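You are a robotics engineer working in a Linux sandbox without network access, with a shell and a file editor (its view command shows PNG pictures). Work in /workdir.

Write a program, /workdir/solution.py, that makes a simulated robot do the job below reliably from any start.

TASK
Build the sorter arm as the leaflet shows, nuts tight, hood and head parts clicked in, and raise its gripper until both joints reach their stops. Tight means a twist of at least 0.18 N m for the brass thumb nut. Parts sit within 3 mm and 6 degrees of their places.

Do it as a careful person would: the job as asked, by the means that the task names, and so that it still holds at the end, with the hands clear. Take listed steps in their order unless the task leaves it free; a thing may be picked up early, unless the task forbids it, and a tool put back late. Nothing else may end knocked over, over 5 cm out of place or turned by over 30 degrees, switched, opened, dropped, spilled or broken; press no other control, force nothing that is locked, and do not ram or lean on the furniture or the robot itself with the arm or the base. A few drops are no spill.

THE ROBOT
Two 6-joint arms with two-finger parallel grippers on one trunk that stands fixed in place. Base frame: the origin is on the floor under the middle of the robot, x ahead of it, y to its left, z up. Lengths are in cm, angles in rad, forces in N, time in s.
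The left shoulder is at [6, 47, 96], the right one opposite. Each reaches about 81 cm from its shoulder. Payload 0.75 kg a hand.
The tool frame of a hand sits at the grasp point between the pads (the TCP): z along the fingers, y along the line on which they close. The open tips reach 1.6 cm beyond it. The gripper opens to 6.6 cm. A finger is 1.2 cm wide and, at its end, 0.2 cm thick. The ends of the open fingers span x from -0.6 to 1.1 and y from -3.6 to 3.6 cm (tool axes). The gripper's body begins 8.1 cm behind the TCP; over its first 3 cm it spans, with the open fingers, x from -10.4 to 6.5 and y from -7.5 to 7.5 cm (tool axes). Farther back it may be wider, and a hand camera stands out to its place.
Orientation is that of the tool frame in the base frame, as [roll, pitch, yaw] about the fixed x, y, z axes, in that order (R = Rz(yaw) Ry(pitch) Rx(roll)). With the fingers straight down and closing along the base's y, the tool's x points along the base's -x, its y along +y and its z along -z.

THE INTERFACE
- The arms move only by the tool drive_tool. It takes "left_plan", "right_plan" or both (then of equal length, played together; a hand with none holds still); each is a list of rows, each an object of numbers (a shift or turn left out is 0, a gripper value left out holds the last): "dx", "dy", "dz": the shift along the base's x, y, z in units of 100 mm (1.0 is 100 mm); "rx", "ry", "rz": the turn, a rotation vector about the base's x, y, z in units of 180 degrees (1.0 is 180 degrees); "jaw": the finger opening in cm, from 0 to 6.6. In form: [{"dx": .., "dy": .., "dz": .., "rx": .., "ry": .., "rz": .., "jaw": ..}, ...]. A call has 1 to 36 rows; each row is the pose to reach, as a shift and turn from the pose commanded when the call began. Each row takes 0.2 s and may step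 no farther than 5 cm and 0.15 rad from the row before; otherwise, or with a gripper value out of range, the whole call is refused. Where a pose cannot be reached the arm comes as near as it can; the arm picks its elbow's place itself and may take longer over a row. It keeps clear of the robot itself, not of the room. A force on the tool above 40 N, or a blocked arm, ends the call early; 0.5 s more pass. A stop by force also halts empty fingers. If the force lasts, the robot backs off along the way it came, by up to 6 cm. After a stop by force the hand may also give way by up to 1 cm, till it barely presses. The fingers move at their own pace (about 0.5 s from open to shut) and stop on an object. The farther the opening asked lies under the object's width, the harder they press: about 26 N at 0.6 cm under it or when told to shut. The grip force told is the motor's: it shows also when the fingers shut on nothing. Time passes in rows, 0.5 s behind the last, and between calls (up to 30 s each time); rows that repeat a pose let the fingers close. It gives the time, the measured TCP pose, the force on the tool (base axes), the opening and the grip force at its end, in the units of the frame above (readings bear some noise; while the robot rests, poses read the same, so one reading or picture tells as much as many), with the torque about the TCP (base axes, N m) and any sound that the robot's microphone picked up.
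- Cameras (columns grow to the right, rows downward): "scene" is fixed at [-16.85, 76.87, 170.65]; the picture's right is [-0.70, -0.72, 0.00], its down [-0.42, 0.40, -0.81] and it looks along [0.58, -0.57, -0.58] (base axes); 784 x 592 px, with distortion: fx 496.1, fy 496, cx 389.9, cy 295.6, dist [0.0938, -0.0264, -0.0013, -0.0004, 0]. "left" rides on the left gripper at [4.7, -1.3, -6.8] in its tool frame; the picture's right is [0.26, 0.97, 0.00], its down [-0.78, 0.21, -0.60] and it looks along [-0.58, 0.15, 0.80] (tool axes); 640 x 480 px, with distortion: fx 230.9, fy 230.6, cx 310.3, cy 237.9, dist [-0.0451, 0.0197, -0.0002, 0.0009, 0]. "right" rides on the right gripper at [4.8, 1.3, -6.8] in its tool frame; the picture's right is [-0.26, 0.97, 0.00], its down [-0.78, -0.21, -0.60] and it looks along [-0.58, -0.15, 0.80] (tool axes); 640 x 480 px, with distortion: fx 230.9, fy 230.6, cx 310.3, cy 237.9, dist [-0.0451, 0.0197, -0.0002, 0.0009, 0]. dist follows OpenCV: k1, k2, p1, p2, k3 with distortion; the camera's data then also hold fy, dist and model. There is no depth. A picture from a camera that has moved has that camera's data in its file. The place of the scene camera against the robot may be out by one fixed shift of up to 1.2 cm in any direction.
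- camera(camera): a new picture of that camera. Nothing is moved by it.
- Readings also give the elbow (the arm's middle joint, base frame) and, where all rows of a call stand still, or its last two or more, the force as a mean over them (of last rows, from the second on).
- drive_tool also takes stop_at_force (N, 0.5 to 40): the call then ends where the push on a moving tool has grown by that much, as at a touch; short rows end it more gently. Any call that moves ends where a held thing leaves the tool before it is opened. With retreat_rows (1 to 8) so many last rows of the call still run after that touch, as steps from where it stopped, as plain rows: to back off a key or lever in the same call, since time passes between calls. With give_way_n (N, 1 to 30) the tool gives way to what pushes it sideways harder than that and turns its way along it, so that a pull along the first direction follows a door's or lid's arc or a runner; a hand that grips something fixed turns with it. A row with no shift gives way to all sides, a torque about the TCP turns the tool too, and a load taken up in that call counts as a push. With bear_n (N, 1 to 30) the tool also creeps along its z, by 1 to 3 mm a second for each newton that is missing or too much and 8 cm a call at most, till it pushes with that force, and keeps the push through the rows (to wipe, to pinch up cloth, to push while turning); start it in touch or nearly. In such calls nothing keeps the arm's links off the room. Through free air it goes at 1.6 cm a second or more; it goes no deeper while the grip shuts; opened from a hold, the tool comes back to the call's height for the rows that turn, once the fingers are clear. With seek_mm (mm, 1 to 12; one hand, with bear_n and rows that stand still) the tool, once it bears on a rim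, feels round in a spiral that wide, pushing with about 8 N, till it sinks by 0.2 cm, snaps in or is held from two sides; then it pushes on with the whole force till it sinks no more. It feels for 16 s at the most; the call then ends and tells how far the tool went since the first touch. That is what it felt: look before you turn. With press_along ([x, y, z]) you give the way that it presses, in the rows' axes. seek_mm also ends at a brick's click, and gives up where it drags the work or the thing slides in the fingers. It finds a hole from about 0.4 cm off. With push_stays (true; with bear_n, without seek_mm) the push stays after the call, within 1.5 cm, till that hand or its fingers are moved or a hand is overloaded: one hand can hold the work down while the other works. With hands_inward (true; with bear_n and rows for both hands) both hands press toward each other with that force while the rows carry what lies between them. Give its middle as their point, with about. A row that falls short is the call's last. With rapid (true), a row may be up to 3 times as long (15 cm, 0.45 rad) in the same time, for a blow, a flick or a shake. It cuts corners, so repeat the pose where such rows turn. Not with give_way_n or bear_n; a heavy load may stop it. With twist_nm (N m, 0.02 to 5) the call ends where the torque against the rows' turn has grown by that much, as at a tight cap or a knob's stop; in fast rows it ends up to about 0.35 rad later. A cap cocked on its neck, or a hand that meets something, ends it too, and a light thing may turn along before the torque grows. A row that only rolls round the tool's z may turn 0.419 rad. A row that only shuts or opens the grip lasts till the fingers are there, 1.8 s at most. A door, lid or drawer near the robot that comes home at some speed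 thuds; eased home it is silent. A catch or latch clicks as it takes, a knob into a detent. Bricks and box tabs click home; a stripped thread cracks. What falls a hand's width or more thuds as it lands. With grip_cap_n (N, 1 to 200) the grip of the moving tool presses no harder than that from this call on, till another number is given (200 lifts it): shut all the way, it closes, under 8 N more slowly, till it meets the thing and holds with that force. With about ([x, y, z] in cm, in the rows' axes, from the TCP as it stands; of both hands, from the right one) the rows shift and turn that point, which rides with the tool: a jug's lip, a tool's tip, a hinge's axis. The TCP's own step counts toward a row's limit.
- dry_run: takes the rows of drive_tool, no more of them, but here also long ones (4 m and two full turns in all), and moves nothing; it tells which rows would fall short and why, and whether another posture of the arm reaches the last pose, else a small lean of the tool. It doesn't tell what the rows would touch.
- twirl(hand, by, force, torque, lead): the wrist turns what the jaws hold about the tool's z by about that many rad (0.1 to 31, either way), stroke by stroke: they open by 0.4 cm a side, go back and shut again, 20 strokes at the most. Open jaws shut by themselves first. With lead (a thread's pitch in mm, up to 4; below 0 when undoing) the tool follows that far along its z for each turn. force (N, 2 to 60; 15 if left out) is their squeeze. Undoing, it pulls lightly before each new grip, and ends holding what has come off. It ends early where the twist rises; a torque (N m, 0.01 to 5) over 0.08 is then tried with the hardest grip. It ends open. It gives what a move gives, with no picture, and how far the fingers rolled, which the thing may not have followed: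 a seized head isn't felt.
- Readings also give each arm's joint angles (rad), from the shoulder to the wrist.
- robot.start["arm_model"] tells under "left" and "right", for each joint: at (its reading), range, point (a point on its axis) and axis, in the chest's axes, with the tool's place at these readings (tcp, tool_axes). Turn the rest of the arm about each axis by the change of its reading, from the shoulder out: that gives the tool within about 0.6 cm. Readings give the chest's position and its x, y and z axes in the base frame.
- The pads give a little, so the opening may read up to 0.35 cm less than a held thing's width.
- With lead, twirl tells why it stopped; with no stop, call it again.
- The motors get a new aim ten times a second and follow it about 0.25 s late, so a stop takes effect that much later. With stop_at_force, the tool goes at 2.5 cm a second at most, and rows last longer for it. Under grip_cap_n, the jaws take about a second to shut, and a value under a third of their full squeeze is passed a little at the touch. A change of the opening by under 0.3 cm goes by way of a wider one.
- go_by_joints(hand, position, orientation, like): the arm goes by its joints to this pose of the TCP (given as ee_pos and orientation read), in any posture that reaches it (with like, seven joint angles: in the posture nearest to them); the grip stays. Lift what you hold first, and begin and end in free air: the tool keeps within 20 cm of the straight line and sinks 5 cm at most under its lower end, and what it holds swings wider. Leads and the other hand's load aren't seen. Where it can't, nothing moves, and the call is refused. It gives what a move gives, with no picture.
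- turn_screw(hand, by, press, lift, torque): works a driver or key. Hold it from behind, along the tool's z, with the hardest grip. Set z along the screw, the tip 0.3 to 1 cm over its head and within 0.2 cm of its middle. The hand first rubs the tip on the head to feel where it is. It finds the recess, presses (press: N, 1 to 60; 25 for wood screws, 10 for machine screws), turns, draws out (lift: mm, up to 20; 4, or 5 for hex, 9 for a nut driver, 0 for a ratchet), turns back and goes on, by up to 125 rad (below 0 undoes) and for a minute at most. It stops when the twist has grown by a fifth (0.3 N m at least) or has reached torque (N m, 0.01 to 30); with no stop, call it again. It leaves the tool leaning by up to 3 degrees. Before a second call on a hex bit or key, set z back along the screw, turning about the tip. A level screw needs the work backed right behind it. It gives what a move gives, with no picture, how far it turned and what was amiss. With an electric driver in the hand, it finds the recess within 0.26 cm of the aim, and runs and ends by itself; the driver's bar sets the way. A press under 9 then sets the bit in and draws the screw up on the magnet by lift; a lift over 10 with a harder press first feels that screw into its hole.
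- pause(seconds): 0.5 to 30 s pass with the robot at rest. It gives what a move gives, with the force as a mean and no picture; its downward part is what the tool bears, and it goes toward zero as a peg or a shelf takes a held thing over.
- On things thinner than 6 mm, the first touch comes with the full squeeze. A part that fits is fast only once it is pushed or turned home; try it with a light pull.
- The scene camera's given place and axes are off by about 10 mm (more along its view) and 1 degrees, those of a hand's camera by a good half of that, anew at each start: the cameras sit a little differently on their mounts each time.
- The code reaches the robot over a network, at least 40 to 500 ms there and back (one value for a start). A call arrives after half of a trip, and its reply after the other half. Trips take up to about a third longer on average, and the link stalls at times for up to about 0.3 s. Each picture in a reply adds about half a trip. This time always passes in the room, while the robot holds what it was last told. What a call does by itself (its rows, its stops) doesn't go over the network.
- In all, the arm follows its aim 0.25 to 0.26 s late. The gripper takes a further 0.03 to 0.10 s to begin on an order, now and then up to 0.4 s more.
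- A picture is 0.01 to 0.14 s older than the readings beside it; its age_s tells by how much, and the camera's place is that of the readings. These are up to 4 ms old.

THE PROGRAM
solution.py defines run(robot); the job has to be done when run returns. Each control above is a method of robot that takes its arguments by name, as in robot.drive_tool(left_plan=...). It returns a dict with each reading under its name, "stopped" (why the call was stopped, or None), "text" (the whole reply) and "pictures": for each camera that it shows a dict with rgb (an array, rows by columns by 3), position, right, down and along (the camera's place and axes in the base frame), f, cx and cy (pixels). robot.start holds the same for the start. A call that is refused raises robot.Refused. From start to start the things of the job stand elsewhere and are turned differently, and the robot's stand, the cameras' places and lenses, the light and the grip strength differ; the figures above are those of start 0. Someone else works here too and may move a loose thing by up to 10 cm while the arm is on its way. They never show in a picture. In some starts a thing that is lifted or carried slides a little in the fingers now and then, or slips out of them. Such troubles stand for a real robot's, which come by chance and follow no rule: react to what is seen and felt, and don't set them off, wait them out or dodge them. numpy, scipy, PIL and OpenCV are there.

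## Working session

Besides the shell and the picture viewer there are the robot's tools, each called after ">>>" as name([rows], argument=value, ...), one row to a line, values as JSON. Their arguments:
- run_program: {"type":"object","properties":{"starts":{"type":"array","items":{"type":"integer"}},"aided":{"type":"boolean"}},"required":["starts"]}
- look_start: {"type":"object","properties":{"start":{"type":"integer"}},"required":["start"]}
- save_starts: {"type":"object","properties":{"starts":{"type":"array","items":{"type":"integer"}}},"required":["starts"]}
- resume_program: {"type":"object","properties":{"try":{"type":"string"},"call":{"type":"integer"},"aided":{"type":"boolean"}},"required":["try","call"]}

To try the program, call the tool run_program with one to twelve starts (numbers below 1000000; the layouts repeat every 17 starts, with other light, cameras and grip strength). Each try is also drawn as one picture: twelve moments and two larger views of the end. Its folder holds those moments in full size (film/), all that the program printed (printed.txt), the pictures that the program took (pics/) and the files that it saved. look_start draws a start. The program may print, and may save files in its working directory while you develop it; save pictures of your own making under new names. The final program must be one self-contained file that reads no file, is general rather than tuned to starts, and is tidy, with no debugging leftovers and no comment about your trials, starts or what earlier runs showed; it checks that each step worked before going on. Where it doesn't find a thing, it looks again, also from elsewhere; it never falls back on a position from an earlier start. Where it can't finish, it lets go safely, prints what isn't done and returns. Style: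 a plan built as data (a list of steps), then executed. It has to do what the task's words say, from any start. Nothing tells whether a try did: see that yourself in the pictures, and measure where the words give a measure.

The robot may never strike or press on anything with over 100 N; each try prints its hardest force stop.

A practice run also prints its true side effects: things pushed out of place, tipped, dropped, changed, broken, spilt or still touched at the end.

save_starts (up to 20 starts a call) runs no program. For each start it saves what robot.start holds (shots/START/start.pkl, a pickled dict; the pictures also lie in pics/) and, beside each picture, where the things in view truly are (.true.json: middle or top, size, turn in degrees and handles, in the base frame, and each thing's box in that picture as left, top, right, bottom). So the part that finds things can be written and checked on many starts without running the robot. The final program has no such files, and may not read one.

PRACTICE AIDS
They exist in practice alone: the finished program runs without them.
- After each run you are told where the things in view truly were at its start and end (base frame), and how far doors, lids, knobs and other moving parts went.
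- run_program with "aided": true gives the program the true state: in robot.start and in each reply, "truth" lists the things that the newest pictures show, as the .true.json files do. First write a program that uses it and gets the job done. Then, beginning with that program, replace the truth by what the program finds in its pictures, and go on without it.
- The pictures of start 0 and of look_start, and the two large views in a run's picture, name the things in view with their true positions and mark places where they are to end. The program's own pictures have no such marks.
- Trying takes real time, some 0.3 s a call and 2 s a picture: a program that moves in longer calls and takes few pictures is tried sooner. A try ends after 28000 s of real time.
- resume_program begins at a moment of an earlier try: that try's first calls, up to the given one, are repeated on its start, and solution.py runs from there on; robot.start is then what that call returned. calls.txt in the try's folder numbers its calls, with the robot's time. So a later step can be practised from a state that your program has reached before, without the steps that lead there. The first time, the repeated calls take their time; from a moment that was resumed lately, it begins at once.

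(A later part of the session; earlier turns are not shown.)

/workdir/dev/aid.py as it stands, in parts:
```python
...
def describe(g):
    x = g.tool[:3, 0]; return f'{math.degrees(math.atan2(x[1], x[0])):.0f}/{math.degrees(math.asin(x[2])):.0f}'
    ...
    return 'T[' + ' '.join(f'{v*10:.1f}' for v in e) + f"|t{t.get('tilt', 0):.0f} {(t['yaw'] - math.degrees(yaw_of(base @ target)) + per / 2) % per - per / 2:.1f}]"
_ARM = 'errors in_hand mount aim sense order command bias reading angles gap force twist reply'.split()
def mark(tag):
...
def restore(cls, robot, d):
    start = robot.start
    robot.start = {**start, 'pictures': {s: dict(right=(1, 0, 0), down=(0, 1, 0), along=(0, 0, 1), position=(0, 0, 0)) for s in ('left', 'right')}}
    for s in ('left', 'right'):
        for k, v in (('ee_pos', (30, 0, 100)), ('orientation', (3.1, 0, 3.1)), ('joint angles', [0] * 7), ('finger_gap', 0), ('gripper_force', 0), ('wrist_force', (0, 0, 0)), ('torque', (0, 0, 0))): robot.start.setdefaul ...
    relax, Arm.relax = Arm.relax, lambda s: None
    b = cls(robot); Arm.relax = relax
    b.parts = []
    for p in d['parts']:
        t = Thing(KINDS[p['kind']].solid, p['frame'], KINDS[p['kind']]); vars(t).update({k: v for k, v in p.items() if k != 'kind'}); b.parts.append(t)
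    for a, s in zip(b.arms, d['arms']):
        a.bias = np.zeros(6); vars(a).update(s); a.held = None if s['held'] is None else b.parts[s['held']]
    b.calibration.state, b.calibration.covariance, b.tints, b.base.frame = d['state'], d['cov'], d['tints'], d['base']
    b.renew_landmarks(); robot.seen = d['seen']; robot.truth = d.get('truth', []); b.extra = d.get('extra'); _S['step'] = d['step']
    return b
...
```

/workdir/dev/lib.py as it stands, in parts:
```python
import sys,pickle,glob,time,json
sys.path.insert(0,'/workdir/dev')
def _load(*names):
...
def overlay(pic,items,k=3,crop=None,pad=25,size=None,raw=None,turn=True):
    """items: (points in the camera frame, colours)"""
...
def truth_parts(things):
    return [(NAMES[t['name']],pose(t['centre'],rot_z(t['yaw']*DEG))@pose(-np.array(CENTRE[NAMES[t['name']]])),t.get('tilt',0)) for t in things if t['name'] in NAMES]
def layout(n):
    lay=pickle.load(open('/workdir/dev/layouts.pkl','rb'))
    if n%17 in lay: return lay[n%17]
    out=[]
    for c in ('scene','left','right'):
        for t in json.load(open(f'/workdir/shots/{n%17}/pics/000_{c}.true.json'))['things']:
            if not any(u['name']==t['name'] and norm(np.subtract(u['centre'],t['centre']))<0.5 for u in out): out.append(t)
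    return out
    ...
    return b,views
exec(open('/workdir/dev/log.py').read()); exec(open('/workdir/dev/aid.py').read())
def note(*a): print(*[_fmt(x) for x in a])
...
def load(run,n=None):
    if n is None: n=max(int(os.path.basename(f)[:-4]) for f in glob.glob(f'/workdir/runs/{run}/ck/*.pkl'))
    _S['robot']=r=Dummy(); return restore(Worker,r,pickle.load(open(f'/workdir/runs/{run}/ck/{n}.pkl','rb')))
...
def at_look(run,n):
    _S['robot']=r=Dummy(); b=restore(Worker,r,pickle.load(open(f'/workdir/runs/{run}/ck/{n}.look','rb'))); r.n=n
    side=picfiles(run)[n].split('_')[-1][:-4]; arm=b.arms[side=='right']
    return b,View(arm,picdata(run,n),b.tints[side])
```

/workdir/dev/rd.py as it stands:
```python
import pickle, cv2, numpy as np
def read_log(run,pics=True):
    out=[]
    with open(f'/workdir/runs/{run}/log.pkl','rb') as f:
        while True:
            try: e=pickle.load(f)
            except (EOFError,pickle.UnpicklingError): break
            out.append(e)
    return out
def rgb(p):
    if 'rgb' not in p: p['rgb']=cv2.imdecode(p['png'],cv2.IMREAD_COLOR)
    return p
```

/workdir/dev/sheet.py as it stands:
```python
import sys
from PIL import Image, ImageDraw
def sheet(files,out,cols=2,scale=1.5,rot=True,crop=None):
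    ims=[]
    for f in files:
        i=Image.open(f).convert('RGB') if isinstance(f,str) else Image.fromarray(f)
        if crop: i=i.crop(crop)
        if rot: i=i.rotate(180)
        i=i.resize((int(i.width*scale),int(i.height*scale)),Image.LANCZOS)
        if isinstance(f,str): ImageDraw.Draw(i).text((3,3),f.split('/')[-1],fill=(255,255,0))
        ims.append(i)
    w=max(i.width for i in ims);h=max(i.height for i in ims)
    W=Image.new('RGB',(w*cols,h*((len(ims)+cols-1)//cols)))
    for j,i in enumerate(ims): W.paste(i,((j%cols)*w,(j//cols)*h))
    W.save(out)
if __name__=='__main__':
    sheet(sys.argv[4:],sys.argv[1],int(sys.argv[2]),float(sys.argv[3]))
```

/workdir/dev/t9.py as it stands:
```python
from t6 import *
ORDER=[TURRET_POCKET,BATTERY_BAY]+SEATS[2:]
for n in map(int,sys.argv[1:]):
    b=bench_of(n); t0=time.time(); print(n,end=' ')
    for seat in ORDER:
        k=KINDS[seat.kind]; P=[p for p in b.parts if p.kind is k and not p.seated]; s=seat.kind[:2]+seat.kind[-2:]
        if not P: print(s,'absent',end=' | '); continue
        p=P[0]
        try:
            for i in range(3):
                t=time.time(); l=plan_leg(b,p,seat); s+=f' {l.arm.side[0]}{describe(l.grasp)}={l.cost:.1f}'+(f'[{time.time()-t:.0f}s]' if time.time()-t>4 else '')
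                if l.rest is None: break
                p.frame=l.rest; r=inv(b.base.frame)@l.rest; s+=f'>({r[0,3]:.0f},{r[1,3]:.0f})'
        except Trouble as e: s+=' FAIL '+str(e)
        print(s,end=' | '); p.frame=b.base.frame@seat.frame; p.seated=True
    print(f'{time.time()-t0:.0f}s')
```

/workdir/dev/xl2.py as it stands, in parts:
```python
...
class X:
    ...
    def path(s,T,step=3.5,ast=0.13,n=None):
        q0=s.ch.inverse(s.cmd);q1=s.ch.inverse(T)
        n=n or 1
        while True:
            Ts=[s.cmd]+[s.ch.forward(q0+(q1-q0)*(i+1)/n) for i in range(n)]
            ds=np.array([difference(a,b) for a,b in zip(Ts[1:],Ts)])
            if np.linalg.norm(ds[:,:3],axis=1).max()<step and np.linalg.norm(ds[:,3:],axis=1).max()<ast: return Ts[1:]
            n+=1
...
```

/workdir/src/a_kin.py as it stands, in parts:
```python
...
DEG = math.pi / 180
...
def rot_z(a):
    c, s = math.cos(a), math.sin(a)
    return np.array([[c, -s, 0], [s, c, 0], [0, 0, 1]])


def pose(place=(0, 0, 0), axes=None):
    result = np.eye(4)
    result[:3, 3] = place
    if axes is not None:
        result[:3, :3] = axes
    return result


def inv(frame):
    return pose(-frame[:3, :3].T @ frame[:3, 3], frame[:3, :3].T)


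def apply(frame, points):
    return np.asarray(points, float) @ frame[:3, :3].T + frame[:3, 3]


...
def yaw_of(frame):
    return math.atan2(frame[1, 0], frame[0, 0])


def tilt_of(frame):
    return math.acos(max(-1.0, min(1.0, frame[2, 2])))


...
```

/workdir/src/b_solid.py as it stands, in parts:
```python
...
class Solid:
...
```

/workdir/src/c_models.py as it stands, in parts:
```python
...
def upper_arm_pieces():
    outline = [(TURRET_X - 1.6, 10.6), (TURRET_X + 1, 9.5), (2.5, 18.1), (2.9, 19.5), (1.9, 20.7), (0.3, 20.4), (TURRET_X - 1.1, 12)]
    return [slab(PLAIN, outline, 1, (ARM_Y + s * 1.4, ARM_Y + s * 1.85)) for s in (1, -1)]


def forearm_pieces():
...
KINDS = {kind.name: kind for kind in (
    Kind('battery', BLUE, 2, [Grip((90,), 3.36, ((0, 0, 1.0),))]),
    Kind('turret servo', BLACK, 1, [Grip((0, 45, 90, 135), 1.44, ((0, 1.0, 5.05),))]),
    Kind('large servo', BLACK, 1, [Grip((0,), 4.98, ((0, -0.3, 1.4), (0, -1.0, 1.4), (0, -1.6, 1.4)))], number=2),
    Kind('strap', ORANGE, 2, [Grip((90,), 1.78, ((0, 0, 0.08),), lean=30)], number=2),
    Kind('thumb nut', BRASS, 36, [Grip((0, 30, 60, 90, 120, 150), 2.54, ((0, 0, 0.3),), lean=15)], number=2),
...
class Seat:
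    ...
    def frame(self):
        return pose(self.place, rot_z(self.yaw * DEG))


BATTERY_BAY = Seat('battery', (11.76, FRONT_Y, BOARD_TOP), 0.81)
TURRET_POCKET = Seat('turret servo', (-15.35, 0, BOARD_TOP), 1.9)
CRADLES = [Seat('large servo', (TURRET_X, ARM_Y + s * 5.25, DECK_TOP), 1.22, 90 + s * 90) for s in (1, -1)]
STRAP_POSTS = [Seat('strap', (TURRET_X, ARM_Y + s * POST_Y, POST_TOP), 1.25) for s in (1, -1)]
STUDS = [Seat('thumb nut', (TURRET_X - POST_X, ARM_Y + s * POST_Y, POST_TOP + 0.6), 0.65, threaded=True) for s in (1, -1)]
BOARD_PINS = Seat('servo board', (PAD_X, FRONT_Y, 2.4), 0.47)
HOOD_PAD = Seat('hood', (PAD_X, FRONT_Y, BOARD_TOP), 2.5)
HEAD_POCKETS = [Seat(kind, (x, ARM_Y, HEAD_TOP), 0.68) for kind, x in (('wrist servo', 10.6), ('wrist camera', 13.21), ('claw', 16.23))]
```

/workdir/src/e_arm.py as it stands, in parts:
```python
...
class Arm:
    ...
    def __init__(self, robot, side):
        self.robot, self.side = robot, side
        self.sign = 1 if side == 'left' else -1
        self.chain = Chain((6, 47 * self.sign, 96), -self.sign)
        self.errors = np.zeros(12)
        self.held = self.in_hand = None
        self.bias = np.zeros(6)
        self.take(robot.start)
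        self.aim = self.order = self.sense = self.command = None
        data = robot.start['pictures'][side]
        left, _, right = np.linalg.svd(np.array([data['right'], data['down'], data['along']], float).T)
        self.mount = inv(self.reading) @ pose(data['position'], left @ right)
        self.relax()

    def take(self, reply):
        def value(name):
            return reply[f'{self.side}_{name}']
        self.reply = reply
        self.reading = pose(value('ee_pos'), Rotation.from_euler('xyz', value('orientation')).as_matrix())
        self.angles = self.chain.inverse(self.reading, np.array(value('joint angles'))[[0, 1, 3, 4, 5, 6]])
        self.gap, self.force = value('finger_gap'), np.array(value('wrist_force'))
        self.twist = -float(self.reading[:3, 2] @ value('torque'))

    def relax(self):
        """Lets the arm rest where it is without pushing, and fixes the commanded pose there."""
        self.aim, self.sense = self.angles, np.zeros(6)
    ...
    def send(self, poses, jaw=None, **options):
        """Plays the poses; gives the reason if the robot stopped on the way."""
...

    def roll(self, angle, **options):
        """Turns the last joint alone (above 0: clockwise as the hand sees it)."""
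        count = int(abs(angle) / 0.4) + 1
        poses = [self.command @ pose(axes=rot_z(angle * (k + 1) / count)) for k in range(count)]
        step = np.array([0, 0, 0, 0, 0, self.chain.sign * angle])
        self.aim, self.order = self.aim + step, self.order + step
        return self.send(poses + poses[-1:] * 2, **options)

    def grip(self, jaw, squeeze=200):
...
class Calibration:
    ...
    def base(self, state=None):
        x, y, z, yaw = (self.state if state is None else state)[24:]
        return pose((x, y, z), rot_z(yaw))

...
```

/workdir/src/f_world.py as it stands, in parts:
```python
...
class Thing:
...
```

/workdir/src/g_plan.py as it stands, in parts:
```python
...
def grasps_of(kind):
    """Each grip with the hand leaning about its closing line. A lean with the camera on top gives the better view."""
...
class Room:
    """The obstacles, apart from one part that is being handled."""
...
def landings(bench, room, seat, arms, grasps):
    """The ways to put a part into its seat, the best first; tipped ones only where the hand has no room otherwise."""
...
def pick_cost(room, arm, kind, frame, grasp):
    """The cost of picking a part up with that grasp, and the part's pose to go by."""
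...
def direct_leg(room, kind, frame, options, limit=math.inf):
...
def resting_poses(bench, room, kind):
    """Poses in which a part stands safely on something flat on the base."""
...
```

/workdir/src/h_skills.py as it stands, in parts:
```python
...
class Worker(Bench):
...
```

```bash
cd /workdir; grep -n -A48 "thumb nut" runs/017_start1/notes.txt | cut -c1-170 | awk 'NR<=32 || NR>=50' | head -90; echo; grep -n -A30 "thumb nut" runs/017_start11/notes.txt | cut -c1-170 | head -70
```

```text
26:73 thumb nut left 30/10 0.76 
27-79  at [-0.4 0.7 -0.9|-0.2 0.0 0.4]
28-80  gap -0.09
29-82  held 0.67 [-0.9 0.0 0.5|-0.1 -2.9 -0.1] -0.09
30-82 MARK 4 held
31-84   see 0.91 0.48 [3.9 -1.0 14.7|-0.8 1.4 -0.3] T[4.0 -1.2 14.0|t3 1.0] F1
32-88   see 0.94 0.46 [-2.0 -0.1 4.3|0.3 -0.3 0.4] T[-2.0 -0.2 4.0|t4 1.0] F0
33-90   touch 0.94 0.68 [0.1 -0.1 -0.1|-0.4 0.5 -0.4] T[-0.0 -1.2 0.0|t0 -2.0] F5
34-90 MARK 4 on
35-90 joints [0.44, 0.8, 0.96, 0.11, 1.22, 2.47] ["left joints allow a turn about the tool's z of: [5.411, -0.524]"]
36-90 start q6 2.466 lag 0.000 tw 0.051 gap 2.44 [-9.40 4.60 5.00] [-0.98 -1.21 14.58] 26.90
37-91 roll0 q6 -2.190 lag 0.010 tw 0.045 gap 2.41 [-2.50 1.80 -2.70] [-0.44 -0.64 7.95] 27.00
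38-94 back q6 2.204 lag 0.004 tw -0.001 gap 3.52 [2.90 -1.70 0.30] [0.10 0.14 11.59] 0.10
39-95  nut 0.58 0.68 [0.1 -0.3 5.2|0.0 -0.0 0.1] T[-0.0 -0.2 5.5|t0 -1.0]
40-97 moved q6 2.203 lag 0.001 tw 0.010 gap 3.52 [-2.80 1.50 -0.80] [0.34 -0.31 13.07] 0.00
41-98 shut q6 2.205 lag 0.003 tw -0.039 gap 2.55 [2.50 -2.00 0.30] [0.35 -0.34 14.17] 8.60
42-99 roll1 q6 -2.194 lag 0.006 tw 0.028 gap 2.59 [-3.10 2.40 -0.10] [-0.52 -0.75 14.08] 11.20
43-101 back q6 2.195 lag -0.005 tw -0.006 gap 3.49 [-3.90 1.60 -2.10] [1.38 -0.15 16.60] 0.10
44-102  nut 0.61 0.67 [0.2 -0.2 5.0|0.0 -0.0 0.1] T[-0.0 -0.2 4.5|t0 1.0]
45-105 moved q6 2.200 lag -0.000 tw 0.025 gap 3.49 [3.50 -2.70 0.10] [0.90 -0.43 13.69] 0.00
46-106 shut q6 2.200 lag -0.000 tw -0.028 gap 2.52 [4.30 -1.40 1.20] [0.80 -0.53 13.69] 7.70
47-107 roll2 q6 -2.199 lag 0.001 tw 0.054 gap 2.57 [0.40 -0.60 0.00] [-0.89 -0.91 13.39] 10.90
48-109 back q6 2.198 lag -0.002 tw -0.022 gap 3.51 [2.20 -1.20 0.20] [-0.32 -0.04 14.76] 0.10
49-110  nut 0.60 0.74 [0.2 -0.3 4.2|0.0 -0.0 0.1] T[-0.0 -0.2 3.5|t0 -1.0]
50-111 shut q6 2.198 lag -0.002 tw 0.005 gap 2.55 [2.60 -0.80 0.80] [0.78 -0.29 14.44] 8.20
51-112 roll3 q6 -2.194 lag 0.006 tw 0.040 gap 2.62 [-0.60 -0.20 0.10] [-0.22 -1.60 13.31] 10.20
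52-114 back q6 2.199 lag -0.001 tw 0.006 gap 3.50 [-1.60 1.60 -0.50] [-0.25 -0.68 13.71] 0.10
53-115  nut 0.63 0.73 [0.3 -0.3 3.6|0.0 0.0 0.2] T[-0.0 -0.2 3.5|t0 -1.0]
54-116 shut q6 2.200 lag 0.000 tw 0.011 gap 2.55 [-3.90 1.30 0.90] [-0.29 -0.68 14.15] 7.90
55-117 roll4 q6 -2.192 lag 0.008 tw 0.033 gap 2.60 [-0.90 0.70 -0.40] [-0.74 -1.56 14.08] 10.00
56-119 back q6 2.203 lag 0.003 tw 0.027 gap 3.50 [-2.50 0.90 -1.00] [0.42 -0.46 15.28] 0.10
57-120  nut 0.61 0.74 [0.3 -0.3 3.0|-0.0 0.0 0.1] T[-0.0 -0.2 2.5|t0 -1.0]

26:72 thumb nut left 30/15 0.78 
27-80  at [0.6 1.2 1.1|-0.1 0.1 -0.1]
28-81  gap -0.08
29-83  held 0.78 [-0.8 -0.1 1.0|0.0 -2.9 -0.0] -0.08
30-83 MARK 4 held
31-85   see 0.86 0.64 [0.3 -0.7 14.8|0.1 -0.5 -0.2] T[0.0 -1.2 15.0|t3 -4.0] F1
32-89   see 0.88 0.60 [-0.6 -0.8 7.1|0.5 -1.0 -0.1] T[-1.0 -1.2 7.0|t2 -4.0] F2
33-93   see 0.89 0.59 [0.4 -0.6 9.6|0.3 -0.3 0.1] T[0.0 -0.2 10.0|t1 -4.0] F2
34-96   touch 0.89 0.65 [0.1 -0.0 0.2|-0.7 1.2 0.1] T[0.0 -0.2 0.0|t0 -3.0] F9
35-96 MARK 4 on
36-96 joints [0.49, 0.86, 0.84, 0.18, 1.2, 2.57] ["left joints allow a turn about the tool's z of: [5.585, -0.349]"]
37-96 start q6 2.568 lag 0.003 tw 0.042 gap 2.42 [-5.10 2.60 8.90] [1.32 0.41 13.40] 33.20
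38-97 roll0 q6 -2.152 lag 0.048 tw 0.453 gap 2.71 [-11.10 5.90 7.80] [3.56 -4.03 4.07] 32.60
39-100 back q6 0.497 lag -0.003 tw -0.051 gap 3.47 [-1.50 1.70 -1.30] [3.02 -0.05 6.91] 0.20
40-101  nut 0.39 0.67 [-0.0 0.9 4.9|-0.0 0.0 0.0] T[0.0 -0.2 5.5|t0 -1.0]
41-104 moved q6 0.499 lag 0.001 tw 0.005 gap 3.47 [-2.90 0.70 -0.70] [-1.15 1.36 14.05] 0.00
42-105 shut q6 0.497 lag -0.001 tw -0.032 gap 2.56 [2.60 -0.90 0.90] [0.21 1.27 14.66] 32.50
43-105 MARK 4 down
44-106 step q6 0.480 lag 0.012 tw 0.036 gap 2.56 [-1.10 -0.20 -0.20] [0.21 1.18 14.67] 33.00
45-107 step q6 0.449 lag 0.010 tw 0.052 gap 2.56 [-1.60 0.50 -0.10] [0.19 1.17 14.68] 33.00
46-108 step q6 0.420 lag 0.011 tw 0.052 gap 2.56 [-3.90 1.30 -0.30] [0.21 1.18 14.79] 33.10
47-109 step q6 0.392 lag 0.014 tw 0.045 gap 2.56 [-4.20 1.70 0.20] [0.23 1.17 14.89] 33.30
48-110 step q6 0.358 lag 0.010 tw 0.024 gap 2.55 [1.40 -0.60 0.40] [0.29 1.28 14.81] 33.30
49-111 step q6 0.328 lag 0.010 tw 0.052 gap 2.55 [-2.80 0.70 -0.60] [0.25 1.17 14.82] 33.20
50-112 step q6 0.301 lag 0.012 tw 0.022 gap 2.55 [-3.80 1.60 -0.10] [0.28 1.16 15.02] 32.90
51-113 step q6 0.267 lag 0.009 tw 0.061 gap 2.56 [1.00 -0.50 -0.60] [0.35 1.36 14.94] 33.00
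52-114 step q6 0.233 lag 0.005 tw 0.004 gap 2.56 [3.10 -1.80 4.00] [0.32 1.48 14.86] 33.10
53-115 step q6 0.211 lag 0.012 tw 0.018 gap 2.56 [-1.20 0.80 -0.10] [0.37 1.36 14.96] 33.00
54-116 step q6 0.179 lag 0.011 tw 0.054 gap 2.50 [-0.50 0.60 0.10] [0.42 1.35 14.98] 33.60
55-117 step q6 0.148 lag 0.010 tw 0.052 gap 2.50 [-1.30 0.90 0.00] [0.38 1.34 15.09] 33.60
56-118 step q6 0.118 lag 0.010 tw 0.048 gap 2.50 [-1.20 -0.10 -0.30] [0.42 1.32 15.09] 32.50
--
66:130 thumb nut left -0/0 0.02 
67-138  at [3.6 -0.2 0.4|0.1 0.7 -0.1]
68-141  at [0.9 0.6 0.2|0.1 0.2 -0.0]
69-142  gap -0.06
70-144  held 0.70 [-0.5 0.1 -0.3|-0.7 0.9 -0.0] -0.06
71-144 MARK 5 held
72-146   see 0.60 0.70 [2.0 -2.9 16.3|-0.3 1.6 -0.6] T[4.0 -2.8 17.0|t1 -5.0] F2
73-150   see 0.62 0.69 [-1.1 1.2 4.8|-0.3 0.4 0.1] T[1.0 1.2 6.0|t1 -4.0] F1
74-152   touch 0.65 0.66 [-0.6 -0.1 -0.7|-0.3 1.1 0.2] T[1.0 0.2 0.0|t0 -4.0] F10
75-152 MARK 5 on
76-152 joints [0.66, 0.64, 1.22, 0.03, 1.26, 2.25] ["left joints allow a turn about the tool's z of: [5.236, -0.698]"]
77-152 start q6 2.248 lag 0.000 tw 0.004 gap 2.48 [-1.00 1.30 10.40] [0.76 0.69 10.68] 33.00
78-153 roll0 q6 -2.196 lag 0.004 tw 0.022 gap 2.44 [-0.60 0.60 2.80] [0.44 0.76 9.60] 33.60
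79-156 back q6 2.199 lag -0.001 tw -0.029 gap 3.57 [1.80 -0.80 -0.80] [-1.81 2.42 10.79] 0.10
80-157  nut 0.63 0.64 [-0.0 0.1 5.0|0.0 0.1 -0.1] T[1.0 0.2 5.5|t0 -1.0]
81-159 moved q6 2.207 lag 0.001 tw -0.018 gap 3.57 [1.20 0.30 0.10] [0.13 0.06 12.44] 0.00
82-160 shut q6 2.208 lag 0.002 tw 0.006 gap 2.49 [0.60 0.70 0.30] [0.45 0.05 12.53] 9.10
83-161 roll1 q6 -2.190 lag 0.010 tw 0.030 gap 2.46 [-0.60 0.60 1.10] [0.98 -0.14 12.15] 8.70
84-163 back q6 2.196 lag -0.004 tw -0.013 gap 3.46 [-1.00 0.80 -1.20] [0.13 0.00 12.75] 0.10
85-164  nut 0.61 0.65 [0.1 0.0 4.7|0.0 0.1 -0.1] T[1.0 0.2 4.5|t0 1.0]
86-165 moved q6 2.196 lag 0.000 tw -0.032 gap 3.46 [-1.10 0.20 -1.00] [-0.09 -0.22 12.96] 0.10
87-166 shut q6 2.195 lag -0.001 tw -0.002 gap 2.52 [-0.40 -1.60 0.10] [0.22 -0.20 12.96] 9.20
88-167 roll2 q6 -2.192 lag 0.008 tw 0.058 gap 2.50 [1.50 -0.60 -1.10] [0.20 0.38 12.67] 8.10
89-169 back q6 2.192 lag -0.008 tw 0.011 gap 3.52 [1.30 -1.20 -0.30] [-0.66 1.01 13.36] 0.00
90-170  nut 0.58 0.64 [0.1 0.1 4.1|0.1 0.1 -0.1] T[1.0 0.2 3.5|t0 3.0]
91-172 moved q6 2.201 lag 0.001 tw -0.061 gap 3.52 [-1.00 1.50 -1.10] [-0.72 0.52 12.79] 0.20
92-173 shut q6 2.202 lag 0.003 tw 0.002 gap 2.47 [0.20 0.20 0.20] [1.00 -0.47 12.89] 9.40
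93-174 roll3 q6 -2.189 lag 0.011 tw 0.047 gap 2.46 [-0.10 0.20 0.10] [0.49 0.75 11.30] 9.20
94-176 back q6 2.201 lag 0.001 tw -0.001 gap 3.49 [-1.00 0.30 -0.30] [-0.61 0.75 12.10] 0.00
95-177  nut 0.60 0.64 [0.3 0.1 3.6|0.0 0.1 -0.2] T[1.0 0.2 3.5|t0 4.0]
96-178 moved q6 2.201 lag -0.000 tw 0.008 gap 3.49 [-1.50 0.60 -0.80] [-0.36 0.97 12.53] 0.10
```

```bash
cd /workdir; sed -n 57,175p runs/017_start1/notes.txt | grep -v "step q6" | cut -c1-150 
```

```text
120  nut 0.61 0.74 [0.3 -0.3 3.0|-0.0 0.0 0.1] T[-0.0 -0.2 2.5|t0 -1.0]
122 moved q6 2.198 lag -0.001 tw 0.005 gap 3.50 [1.70 -0.90 -0.60] [-0.43 0.66 10.44] 0.00
123 shut q6 2.196 lag -0.004 tw 0.032 gap 2.53 [0.90 -1.10 0.80] [0.28 -0.30 10.32] 8.10
124    ! stopped in row 8 (left hand): the held thing left the tool; the commanded pose is now the measured one
125 roll5 q6 -0.297 lag -0.001 tw -0.007 gap 1.36 [-3.10 2.50 -0.20] [-7.69 -3.87 6.57] 4.50
127    ! stopped in row 9 (left hand): the arm was blocked (hand on something outside); the commanded pose is now the measured one
128 back q6 1.974 lag -0.002 tw -0.011 gap 3.47 [3.90 -2.60 1.40] [20.01 -16.68 9.08] 0.20
129  nut 0.59 0.57 [1.3 0.8 1.7|-0.2 -0.1 0.8] T[0.8 0.4 2.5|t0 0.0]
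132 moved q6 1.940 lag 0.001 tw 0.019 gap 3.45 [-3.90 0.60 -0.70] [-1.11 -1.50 12.78] 0.00
133 shut q6 1.937 lag -0.001 tw -0.009 gap 2.58 [4.30 -1.80 0.50] [-1.22 0.23 13.65] 8.10
134 roll6 q6 -2.195 lag 0.005 tw 0.058 gap 2.57 [1.00 -0.20 0.40] [-1.57 0.81 14.59] 8.10
136 back q6 2.200 lag -0.000 tw -0.001 gap 3.46 [-1.20 0.10 0.10] [-0.29 -1.38 14.61] 0.10
137  nut 0.60 0.74 [1.1 0.6 1.3|-0.2 0.1 0.7] T[0.8 0.4 1.5|t0 4.0]
139 moved q6 2.203 lag 0.002 tw -0.007 gap 3.46 [-3.40 1.00 -1.20] [-0.11 -0.86 13.78] 0.00
140 shut q6 2.200 lag -0.001 tw -0.041 gap 2.54 [0.70 0.20 1.30] [-0.42 0.18 14.30] 7.60
141 roll7 q6 -2.195 lag 0.005 tw 0.013 gap 2.44 [-4.00 3.20 2.70] [-1.31 0.14 16.83] 8.10
143 back q6 2.198 lag -0.002 tw -0.001 gap 3.57 [3.50 -0.40 -0.10] [1.42 1.89 18.30] 0.00
144  nut 0.62 0.67 [0.9 0.4 0.3|-0.2 0.1 0.8] T[0.8 0.4 0.5|t0 1.0]
146 moved q6 2.200 lag 0.000 tw -0.003 gap 3.57 [-2.20 2.00 0.50] [0.65 -0.31 12.73] 0.20
147 shut q6 2.202 lag 0.003 tw 0.008 gap 2.57 [-1.10 0.40 0.50] [0.53 0.10 14.72] 8.20
148 roll8 q6 -2.195 lag 0.005 tw 0.045 gap 2.56 [1.80 -0.30 0.10] [-0.84 -0.12 14.28] 9.10
150 back q6 2.203 lag 0.003 tw 0.014 gap 3.53 [-2.70 1.30 -1.00] [1.75 0.82 16.86] 0.10
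151  nut 0.60 0.69 [0.7 0.4 -0.6|-0.1 0.1 0.6] T[0.8 0.4 0.5|t0 1.0]
154 moved q6 2.200 lag 0.000 tw 0.042 gap 3.53 [-2.50 1.60 -1.30] [0.56 -1.55 9.97] 0.00
155 shut q6 2.197 lag -0.002 tw -0.006 gap 2.54 [-0.50 0.20 -0.10] [0.06 0.10 11.13] 8.20
156 roll9 q6 -2.195 lag 0.005 tw 0.053 gap 2.64 [4.70 -1.60 -0.50] [-2.70 2.15 12.28] 9.30
158 back q6 2.198 lag -0.002 tw 0.013 gap 3.52 [-4.20 1.50 -1.30] [0.29 -0.35 12.93] 0.20
159  nut 0.60 0.74 [0.8 0.5 -0.8|-0.1 0.1 0.7] T[0.8 0.4 -0.5|t0 -5.0]
160 shut q6 2.200 lag 0.000 tw 0.007 gap 2.46 [-2.00 1.30 -0.20] [-0.06 0.23 13.73] 7.70
161    ! stopped in row 8 (left hand): the held thing left the tool; the commanded pose is now the measured one
162 roll10 q6 0.091 lag 0.002 tw 0.029 gap 0.00 [-4.20 1.60 -1.10] [6.89 -8.47 15.48] 15.80
164 back q6 2.184 lag -0.016 tw -0.088 gap 3.48 [-3.00 -2.60 -1.80] [19.18 -13.21 16.08] 0.10
165  nut 0.49 None [-0.8 -9.3 -1.3|-0.3 0.3 1.4] T[1.2 0.6 -0.5|t0 4.0]
168 moved q6 2.196 lag 0.003 tw -0.017 gap 3.51 [-3.70 2.50 -1.60] [0.48 0.82 19.62] 0.10
169 shut q6 2.198 lag 0.004 tw 0.020 gap 0.00 [1.00 -0.90 0.30] [1.26 2.08 21.85] 4.70
169 TROUBLE lost
```

```bash
cd /workdir; for r in 015_start16 015_start1; do echo == $r; grep -A200 "^[0-9]* hood" runs/$r/notes.txt | grep -v "MARK\| at \| gap " | cut -c1-150 | head -64; done; grep -h -o "heard=.*" runs/*/notes.txt | cut -c1-60 | sort | uniq -c
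```

```text
== 015_start16
== 015_start1
      1 heard=pop
      1 heard=pop stops so far=1, the hardest at 44 N
      4 heard=snap
      3 heard=snap stops so far=1, the hardest at 44 N
      1 heard=snap stops so far=1, the hardest at 44 N stopped in ro
      1 heard=thud
```

```bash
cd /workdir; grep -l "heard" runs/*/notes.txt; for r in $(grep -l "heard=snap" runs/*/notes.txt); do echo == $r; grep -A200 "^[0-9]* hood" $r | grep -v "MARK\| at \| gap " | cut -c1-150 | head -60; done; grep -B3 -A3 "thud" runs/*/notes.txt | cut -c1-200
```

```text
runs/013_start16/notes.txt
runs/013_start21/notes.txt
runs/015_start16/notes.txt
== runs/013_start16/notes.txt
266 hood right 180/30 4.77 
277  held 0.98 [0.3 -0.1 0.4|0.3 0.4 -0.4] -0.09
280   see 0.64 0.50 [5.2 0.3 36.7|-0.1 -1.0 0.1] T[4.1 0.8 38.2|t6 0.0] F1
284   see 0.62 0.44 [-1.0 -0.1 30.4|0.0 -0.2 -0.2] T[-1.9 -0.2 32.2|t6 0.0] F2
286   touch 0.64 0.55 [1.4 -0.7 16.5|0.0 -3.0 -1.0] T[0.1 -0.2 16.2|t7 -1.0] F1
288   touch 0.64 0.73 [-0.2 -0.2 0.4|-0.1 -1.2 0.1] T[-0.9 -0.2 1.2|t6 0.0] F7
290   touch 0.57 0.73 [-0.4 0.5 -0.6|-0.7 0.1 -0.0] T[-0.9 0.8 -0.8|t5 0.0] F16
292   touch 0.57 0.65 [-0.4 1.3 -1.2|-1.0 0.0 -0.0] T[-0.9 1.8 -0.8|t3 0.0] F21
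294   touch 0.55 0.56 [-0.1 2.0 -1.8|-0.6 -0.2 -0.1] T[0.1 1.8 -1.8|t1 0.0] F1
298  done 0.66 [0.0 -0.1 0.9|0.0 0.1 -0.8] T[0.1 0.0 2.0|t0 0.0]
298 wrist servo right 180/6 1.30 
308  held 0.88 [-0.1 -0.1 0.4|-0.2 -0.6 -0.0] -0.14
310   see 0.94 0.74 [-0.2 1.3 23.6|-0.0 -0.1 0.6] T[0.0 1.0 23.0|t1 1.0] F1
313   see 0.80 0.70 [-0.1 -0.1 12.6|-0.6 0.2 -0.1] T[0.0 0.0 12.0|t2 0.0] F1
315   touch 0.73 0.38 [1.1 -0.2 0.0|-0.2 -2.1 -0.1] T[0.0 0.0 0.0|t0 0.0] F8
317   touch 0.81 0.51 [0.9 -0.0 -0.0|-0.0 -2.5 -0.7] T[0.0 0.0 0.0|t0 0.0] F7
319   touch 0.80 0.56 [0.6 0.1 -0.0|0.3 -1.7 -0.6] T[0.0 0.0 0.0|t0 0.0] F11
321   touch 0.83 0.51 [0.4 0.4 -0.2|0.9 -0.9 -0.5] T[0.0 0.0 0.0|t0 0.0] F17
325  done 0.74 [0.0 0.1 0.5|-0.1 -0.1 -0.3] T[0.0 0.0 0.0|t0 0.0]
325 wrist camera right 180/0 0.14 
336  held 0.83 [-0.2 -0.1 -0.1|0.1 -0.3 0.5] -0.08
338   see 0.86 0.58 [1.8 2.8 21.8|1.1 -0.8 0.1] T[-4.1 2.0 21.0|t1 -180.0] F1
342   see 0.85 0.56 [-0.0 -0.8 13.0|-0.6 1.6 -0.0] T[-5.1 -1.0 12.0|t1 -180.0] F0
346   see 0.89 0.58 [-0.5 -1.0 12.3|-0.1 -0.0 -0.0] T[-6.1 -1.0 11.0|t1 -180.0] F2
348   touch 0.88 0.65 [1.2 0.4 1.7|0.2 -3.6 -0.1] T[-6.1 0.0 0.0|t0 -179.0] F12
350   touch 0.87 0.63 [0.9 0.4 1.7|0.2 -2.7 0.0] T[-6.1 0.0 0.0|t0 -179.0] F6
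352   touch 0.88 0.68 [0.8 0.4 1.5|0.4 -3.2 -0.4] T[-6.1 0.0 0.0|t0 -179.0] F13
354   touch 0.87 0.61 [0.6 0.4 0.8|0.3 -2.3 -0.5] T[-6.1 0.0 0.0|t0 -179.0] F18
358  done 0.67 [-0.5 0.4 1.0|-0.0 -0.1 0.1] T[-6.1 0.0 0.0|t0 -179.0]
358 claw right -0/0 0.80 
369  held 1.00 [0.1 0.0 0.2|1.0 -0.5 0.3] -0.02
371   see 0.70 0.99 [0.1 -1.9 19.1|0.2 -0.5 -0.2] T[-1.3 -1.0 19.0|t2 0.0] F-0
375   see 0.70 1.00 [-0.6 1.8 16.7|-0.1 0.2 -0.2] T[-2.3 3.0 16.0|t1 0.0] F1
377   touch 0.70 0.89 [0.1 -0.0 0.5|-0.2 1.1 -0.2] T[-1.3 0.0 0.0|t1 0.0] F10
379   touch 0.70 0.85 [0.1 0.0 0.5|0.3 1.1 -0.2] T[-1.3 0.0 0.0|t0 0.0] F14
381   touch 0.70 0.88 [0.1 0.0 0.6|0.5 1.1 -0.2] T[-1.3 0.0 0.0|t0 0.0] F22
383   touch 0.69 0.86 [0.0 0.0 0.4|0.6 1.2 -0.2] T[-1.3 0.0 0.0|t0 0.0] F30
387  done 0.78 [0.5 -0.0 2.5|0.0 0.0 -0.7] T[-1.3 0.0 1.0|t0 0.0]
== runs/013_start21/notes.txt
290 hood right 180/30 4.77 
301  held 0.87 [-0.1 0.1 0.9|-1.1 0.4 -0.7] -0.09
303   see 0.48 0.81 [4.5 -0.2 38.0|-1.2 -0.0 -0.6] T[3.0 0.4 39.2|t6 -1.0] F1
305   see 0.42 0.79 [-0.9 0.4 32.1|-0.4 -0.3 0.3] T[-1.0 0.4 32.2|t7 0.0] F1
307   see 0.39 0.79 [0.3 -0.8 30.3|-0.5 -0.3 0.1] T[0.0 -0.6 30.2|t7 0.0] F0
309   touch 0.44 0.72 [-1.3 0.0 16.7|0.1 0.2 -0.0] T[-2.0 0.5 17.2|t8 0.0] F0
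311   touch 0.47 0.81 [-0.1 0.1 1.4|0.9 -1.5 -0.2] T[-1.0 0.4 1.2|t8 0.0] F9
313   touch 0.53 0.81 [-0.2 0.6 -0.2|-0.2 -0.0 -0.0] T[-1.0 0.4 0.2|t6 0.0] F15
314    !  heard=snap
315   touch 0.50 0.80 [0.1 2.0 -1.8|-0.9 -0.3 0.0] T[-0.9 2.4 -1.8|t2 0.0] F22
317   touch 0.58 0.77 [0.1 2.4 -1.9|-0.2 0.0 0.1] T[-0.9 2.4 -1.8|t1 0.0] F29
318    !  heard=pop
321  done 0.84 [1.1 -0.3 0.8|-0.0 0.0 -0.3] T[0.0 -0.4 2.0|t0 0.0]
321 wrist servo right -0/-3 1.22 
331  held 0.96 [0.4 -0.1 -0.2|-0.1 -0.8 -0.3] -0.09
333   see 0.74 0.98 [-1.8 -2.2 22.1|0.0 0.2 0.3] T[-2.8 -1.8 22.0|t2 0.0] F2
337   see 0.73 0.94 [0.4 1.1 13.4|0.2 0.3 0.1] T[-0.8 1.2 14.0|t2 0.0] F1
338    !  heard=snap
339   touch 0.79 0.84 [-0.9 -0.1 0.2|-0.1 1.6 0.2] T[-0.8 0.2 0.0|t2 0.0] F3
341   touch 0.81 0.86 [-0.9 -0.1 0.2|-0.1 1.7 0.2] T[-0.8 0.2 0.0|t2 0.0] F7
343   touch 0.79 0.95 [-0.8 -0.2 0.3|-0.2 1.7 0.2] T[-0.8 0.2 0.0|t2 0.0] F16
345   touch 0.79 0.94 [-1.0 0.0 -0.2|0.2 1.3 0.1] T[-0.8 0.2 0.0|t2 0.0] F20
349  done 0.72 [-1.4 0.1 -1.1|-0.0 0.2 -0.2] T[-0.8 0.2 6.0|t2 0.0]
349 wrist camera right -0/0 0.20 
359  held 0.78 [-0.1 0.0 0.2|0.5 -0.1 -0.2] -0.11
361   see 0.63 0.73 [1.7 -0.7 24.1|-0.5 -0.0 -0.1] T[0.1 0.6 28.0|t1 0.0] F1
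363   see 0.67 0.74 [-0.5 0.6 10.2|-0.2 0.0 -0.4] T[-1.9 1.7 15.0|t0 0.0] F2
365   touch 0.64 0.74 [-0.5 0.4 0.4|-0.2 0.0 -0.6] T[-1.9 0.7 5.0|t1 0.0] F3
366    !  heard=snap
367   touch 0.73 0.77 [-0.9 0.2 -1.1|0.2 0.9 -0.2] T[-1.9 0.7 0.0|t0 1.0] F10
369   touch 0.72 0.78 [-0.9 0.2 -1.2|0.1 0.8 -0.3] T[-1.9 0.7 0.0|t0 1.0] F11
371   touch 0.71 0.74 [-1.0 0.3 -1.3|0.2 0.8 -0.4] T[-1.9 0.7 0.0|t0 1.0] F23
375  done 0.72 [-2.3 -0.8 0.3|-0.1 0.1 0.4] T[-0.9 0.7 6.0|t2 1.0]
375 claw right -0/0 0.80 
386  held 0.87 [-0.4 0.1 0.9|1.1 -0.4 0.1] -0.01
388   see 0.70 0.85 [-0.9 -2.9 21.9|0.1 -0.1 0.1] T[-3.1 -1.2 22.0|t1 1.0] F0
392   see 0.76 0.92 [1.1 -0.1 13.5|-0.3 -0.3 -0.2] T[-1.1 1.8 13.0|t2 1.0] F0
393    !  heard=snap
394   touch 0.72 0.88 [0.2 0.0 0.2|-0.3 -0.1 0.2] T[-2.1 1.8 0.0|t1 1.0] F7
396   touch 0.74 0.85 [0.2 -0.0 0.3|0.2 0.1 0.2] T[-2.1 1.8 0.0|t1 1.0] F15
398   touch 0.72 0.85 [0.2 -0.0 0.2|0.6 0.2 0.2] T[-2.1 1.8 0.0|t0 1.0] F22
400   touch 0.71 0.83 [0.2 -0.1 0.3|0.6 0.2 0.2] T[-2.1 1.8 0.0|t0 1.0] F29
404  done 0.83 [-0.1 -0.3 4.3|0.1 0.0 -0.1] T[-2.1 1.8 4.0|t1 1.0]
runs/015_start16/notes.txt-251 joints [np.float64(0.71), np.float64(0.27), np.float64(1.84), np.float64(-0.01), np.float64(1.04), np.float64(2.28)]
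runs/015_start16/notes.txt-251 start q6 2.277 lag 0.001 tw -0.001 gap 2.49 [-0.70 -0.70 5.60] [-3.11 1.10 10.82] 8.20
runs/015_start16/notes.txt-253 roll0 q6 -2.201 lag -0.001 tw 0.011 gap 2.49 [-1.30 3.20 4.50] [-0.13 6.15 9.60] 8.30
runs/015_start16/notes.txt:255    !  heard=thud
runs/015_start16/notes.txt-255 back q6 2.194 lag -0.006 tw -0.020 gap 3.40 [1.20 -1.20 0.20] [-2.92 -1.74 4.79] 0.00
runs/015_start16/notes.txt-256  nut 0.62 None [1.2 1.9 6.1|0.1 0.6 0.3] T[-55.5 -1.0 -92.5|t84 1.0]
runs/015_start16/notes.txt-257 moved q6 2.199 lag -0.004 tw -0.000 gap 3.40 [1.90 -2.10 -1.00] [-1.90 -2.09 5.12] 0.10
```

```bash
cd /workdir; python - <<'E'
from dev.ed import sub, between
sub('src/e_arm.py', """        self.bias = np.zeros(6)
        self.take(robot.start)
""", """        self.bias, self.clicks = np.zeros(6), 0
        self.take(robot.start)
""")
sub('src/e_arm.py', """        self.twist = -float(self.reading[:3, 2] @ value('torque'))
""", """        self.twist = -float(self.reading[:3, 2] @ value('torque'))
        heard = str(reply.get('heard'))
        self.clicks += heard.count('snap') - heard.count('pop')
""")
sub('src/e_arm.py', """        return self.send(poses + poses[-1:] * 2, **options)
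""", """        return self.send(poses + poses[-1:] * rest, **options)
""")
sub('src/e_arm.py', "def roll(self, angle, **options):", "def roll(self, angle, rest=2, **options):")
sub('dev/aid.py', "gap force twist reply'", "gap force twist reply clicks'")
sub('dev/aid.py', "a.bias = np.zeros(6); vars", "a.bias = np.zeros(6); a.clicks = 0; vars")
E
python - <<'E'
import sys; sys.path.insert(0,'/workdir/dev')
from lib import *
L=read_log('013_start21')
for e in L:
    if 'heard' in e['r']: print(e['n'], repr(e['r']['heard']), [l for l in e['r']['text'].split('\n') if 'heard' in l]); 
print(L[300]['r']['text'] if 'text' in L[300]['r'] else '')
print([t for t in L[0]['r']['truth'] if 'arm' in t['name']])
E
```

```text
314 'snap' ['heard: snap']
318 'pop' ['heard: pop']
338 'snap' ['heard: snap']
366 'snap' ['heard: snap']
393 'snap' ['heard: snap']
t: 905.5
left_ee_pos: [25.67, 40.42, 105.92]
left_orientation: [3.093, 0.007, 3.103]
left_wrist_force: [0.2, 0.0, 0.1]
left_torque: [-0.02, 0.01, 0.01]
left_finger_gap: 3.22
left_gripper_force: 0.1
left_joint angles: [0.37, -0.497, 0.0, 2.046, -0.047, 1.602, 0.328]
left_elbow: [-2.79, 50.33, 125.11]
right_ee_pos: [41.65, -51.55, 82.51]
right_orientation: [3.131, -0.508, 2.363]
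right_wrist_force: [-1.3, 0.4, -2.7]
right_torque: [-0.03, -0.11, -0.04]
right_finger_gap: 4.71
right_gripper_force: 32.8
right_joint angles: [-0.265, 0.539, 0.0, 1.705, 0.258, 1.353, 0.4]
right_elbow: [25.53, -52.69, 118.89]
right joints allow a turn about the tool's z of: [2.618, -3.316]
chest position: [-0.01, 0.01, 96.0]
chest axes: [[1.0, 0.0, 0.0], [0.0, 1.0, 0.0], [0.0, 0.0, 1.0]]
[{'name': 'sorter arm base', 'centre': [41.5, 6.0, 81.4], 'size': [36.5, 18.0, 12.8], 'yaw': -90.0, 'tilt': 0, 'foot_top_z': [75.0, 87.8]}, {'name': 'upper arm', 'centre': [42.5, 10.2, 89.7], 'moves': 'turns', 'axis': [-1.0, 0.0, 0.0], 'pivot': [42.5, 14.8, 85.8], 'now': -0.0, 'shut_open': [0.0, 30.0]}, {'name': 'forearm', 'centre': [42.5, -1.8, 87.8], 'moves': 'turns', 'axis': [-1.0, 0.0, 0.0], 'pivot': [42.5, 4.8, 94.2], 'now': -0.0, 'shut_open': [0.0, 25.0]}]
```

```bash
cd /workdir; cat > dev/t6.py <<'E'
from lib import *
class Fake:
    class Refused(Exception): pass
    def __init__(s,start): s.start=start
    def go_by_joints(s,**k): raise s.Refused()
def bench_of(n):
    b=Worker(Fake(pickle.load(open(f'/workdir/shots/{n}/start.pkl','rb')))); T=layout(n)
    t=[t for t in T if t['name']=='sorter arm base'][0]; b.base.frame=pose([*t['centre'][:2],75.6],rot_z(t['yaw']*DEG))
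    b.parts=[Thing(KINDS[k].solid,f,KINDS[k]) for k,f,_ in truth_parts(T)]
    return b
SEATS=[BATTERY_BAY,TURRET_POCKET,*CRADLES,*STRAP_POSTS,*STUDS,BOARD_PINS,HOOD_PAD,*HEAD_POCKETS]
E
python - <<'E'
import sys; sys.path.insert(0,'/workdir/dev')
from t6 import *
b=bench_of(15); print(b.base.frame[:3,3], yaw_of(b.base.frame)/DEG)
for p in b.parts: print(p.kind.name, p.frame[:3,3], round(yaw_of(p.frame)/DEG), apply(inv(b.base.frame),p.frame[:3,3]))
E
cd dev; time python t9.py 15; ls ../shots/15/pics
```

```text
[35.4  5.2 75.6] 83.0
large servo [31.68 41.73 75.35] -112 [35.8   8.15 -0.25]
strap [38.3 43.6 76.2] -89 [38.47  1.8   0.6 ]
large servo [28.85 29.86 75.35] 83 [23.67  9.51 -0.25]
strap [43.3 43.7 76.2] -89 [39.18 -3.15  0.6 ]
turret servo [ 35.4 -20.6  75.4] -146 [-25.61  -3.14  -0.2 ]
servo board [ 43.7 -20.3  76.2] -52 [-24.3  -11.35   0.6 ]
battery [ 28.6 -47.9  75. ] -33 [-53.53   0.28  -0.6 ]
thumb nut [33.7 53.7 75.2] -99 [47.93  7.6  -0.4 ]
thumb nut [44.4 29.7 75.4] 41 [25.41 -5.95 -0.2 ]
hood [ 42.3 -30.5  75.4] -90 [-34.59 -11.2   -0.2 ]
wrist servo [ 29.1 -23.2  75.4] 134 [-28.96   2.79  -0.2 ]
wrist camera [ 35.62 -27.59  75.4 ] -21 [-32.52  -4.21  -0.2 ]
claw [ 39.77 -45.56  75.  ] 14 [-49.85 -10.52  -0.6 ]
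15 tuvo r-0/3=0.1 | bary r180/40=6.3>(8,7) l-0/-25=4.3 | lavo l-90/0=0.7 | lavo l-90/10=3.8 | stap l-0/0=1.0 | stap l-0/-10=2.2 | thut l180/6=0.4 | thut FAIL no hand can take it | serd FAIL no hand can take it | hood r-0/30=6.6[8s]>(8,7) l-0/-30=4.8 | wrvo r180/30=7.2[8s]>(5,7) l180/25=3.2 | wrra r180/30=3.5[6s]>(5,7) l180/30=1.5 | claw r180/40=5.1[6s]>(2,7) l180/45=2.4 | 49s
000_left.json
000_left.png
000_left.true.json
000_right.json
000_right.png
000_right.true.json
000_scene.json
000_scene.png
000_scene.true.json
real	0m49.104s
user	0m49.200s
sys	0m0.024s
```

```bash
cd /workdir; cat > dev/z2.py <<'E'
from t6 import *
b=bench_of(15)
for seat in SEATS[:8]:
    p=[p for p in b.parts if p.kind.name==seat.kind and not p.seated][0]; p.frame=b.base.frame@seat.frame; p.seated=True
seat=BOARD_PINS; p=[p for p in b.parts if p.kind.name==seat.kind][0]
room=Room(b,p); o=landings(b,room,seat,b.arms,grasps_of(p.kind))
print([(l.arm.side[0],describe(l.grasp),round(l.cost,1),round(tilt_of(l.cant)/DEG)) for l in o])
picks=[(a.side[0],describe(g),round(pick_cost(room,a,p.kind,p.frame,g)[0],1)) for g in grasps_of(p.kind) for a in b.arms if g.lean%10==0]
print([x for x in picks if x[2]<99])
for r in resting_poses(b,room,p.kind):
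    l=direct_leg(room,p.kind,r,o)
    if l.cost<99: print((inv(b.base.frame)@r)[:3,3], round(yaw_of(inv(b.base.frame)@r)/DEG), l.cost)
print(sorted({tuple((inv(b.base.frame)@r)[:3,3].round(1)) for r in resting_poses(b,room,p.kind)}))
E
cd dev; python z2.py
```

```text
[('l', '90/20', np.float64(1.3), 0), ('l', '90/15', np.float64(1.6), 0)]
[('r', '-90/0', np.float64(0.0)), ('r', '180/0', np.float64(0.2)), ('r', '-0/0', np.float64(0.2)), ('r', '-90/10', np.float64(0.0)), ('r', '180/10', np.float64(0.2)), ('r', '-90/-10', np.float64(0.0)), ('r', '180/-10', np.float64(0.3)), ('r', '-0/-10', np.float64(0.3)), ('r', '-90/20', np.float64(0.8)), ('r', '180/20', np.float64(0.2)), ('r', '-90/-20', np.float64(0.0)), ('r', '180/-20', np.float64(1.9)), ('r', '-0/-20', np.float64(0.3)), ('r', '180/30', np.float64(0.1)), ('r', '-0/-30', np.float64(0.3)), ('r', '180/40', np.float64(0.1)), ('r', '-0/-40', np.float64(0.3))]
[11.76 -6.    3.5 ] 0 1.5696155892459343
[11.76 -6.    3.5 ] 90 1.7540920673271292
[11.76 -6.    3.5 ] 180 3.438479646644269
[2.  6.6 1.5] 180 3.753793324493933
[5.  6.6 1.5] 150 3.616362689675591
[5.  6.6 1.5] 180 2.7979052849909607
[8.  6.6 1.5] 150 2.9230884525498
[8.  6.6 1.5] 180 2.65797312665576
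[8.  6.6 1.5] -150 3.113041023060582
[16.   5.2  1.5] 150 3.3041964652793805
[16.   5.2  1.5] 180 2.4838323808068106
[16.   6.6  1.5] 150 2.4431439726706574
[16.   6.6  1.5] 180 2.061726905505964
[16.   6.6  1.5] -150 2.2409109708708588
[(np.float64(2.0), np.float64(5.2), np.float64(1.5)), (np.float64(2.0), np.float64(6.6), np.float64(1.5)), (np.float64(2.3), np.float64(-6.0), np.float64(1.9)), (np.float64(5.0), np.float64(5.2), np.float64(1.5)), (np.float64(5.0), np.float64(6.6), np.float64(1.5)), (np.float64(8.0), np.float64(5.2), np.float64(1.5)), (np.float64(8.0), np.float64(6.6), np.float64(1.5)), (np.float64(11.8), np.float64(-6.0), np.float64(3.5)), (np.float64(16.0), np.float64(5.2), np.float64(1.5)), (np.float64(16.0), np.float64(6.6), np.float64(1.5))]
```

>>> look_start(start=15)

```text
t: 0.0
left_ee_pos: [26.1, 12.46, 107.05]
left_orientation: [3.129, -0.007, 3.14]
left_wrist_force: [0.6, 0.0, 0.0]
left_torque: [-0.01, 0.02, 0.01]
left_finger_gap: 6.6
left_gripper_force: 0.0
left_joint angles: [1.044, 0.15, 0.0, 1.346, 0.0, 1.662, 1.04]
left_elbow: [11.1, 37.99, 124.78]
right_ee_pos: [32.46, -13.9, 106.09]
right_orientation: [-3.133, -0.009, -3.137]
right_wrist_force: [0.0, 0.3, 0.6]
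right_torque: [-0.04, 0.05, 0.05]
right_finger_gap: 6.59
right_gripper_force: 0.1
right_joint angles: [0.897, 0.232, 0.0, 1.264, 0.002, 1.658, 0.89]
right_elbow: [14.11, -37.02, 124.02]
chest position: [-0.0, -0.01, 96.0]
chest axes: [[1.0, 0.0, 0.0], [0.0, 1.0, 0.0], [0.0, 0.0, 1.0]]
pictures: runs/018_start15/pics/000_scene.png, runs/018_start15/pics/000_right.png, runs/018_start15/pics/000_left.png
```

```bash
cd /workdir; cat > dev/z3.py <<'E'
from lib import *
ims=[]
for run,ns in (('017_start16',None),):
    looks=sorted(int(os.path.basename(f)[:-5]) for f in glob.glob(f'/workdir/runs/{run}/ck/*.look'))
    print(looks[:14])
    bb=load(run,looks[12] if False else sorted(int(os.path.basename(f)[:-4]) for f in glob.glob(f'/workdir/runs/{run}/ck/*.pkl'))[1])
    for n in (looks[0],looks[1],looks[2],looks[5],looks[6],looks[9]):
        b,v=at_look(run,n); v.arm=bb.arms[v.arm.side=='right']
        S=Solid(upper_arm_pieces()+forearm_pieces()[:4]); fr=inv(v.eye)@bb.base.frame
        a,c=S.corners[S.edges[:,0]],S.corners[S.edges[:,1]]
        eye=inv(fr)[:3,3]; f1,f2=[((eye-a)*S.normals[S.edges[:,k]]).sum(1)>0 for k in (2,3)]; use=f1!=f2
        P=np.concatenate([np.linspace(p,q,12) for p,q in zip(a[use],c[use])])
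        ims.append(overlay(v.picture,[(apply(fr,P),(0,255,0)),(apply(fr,[(-8.8,y,10.2) for y in (-1.25,3.25)]+[(1.2,y,18.6) for y in (-.85,2.85)]),(255,0,0))],crop='auto',size=520,pad=10))
sheet(ims,'/workdir/v/a.png',3,1,False)
E
cd dev; python z3.py
```

```text
[5, 6, 8, 10, 12, 14, 16, 18, 20, 22, 25, 27, 31, 34]
```

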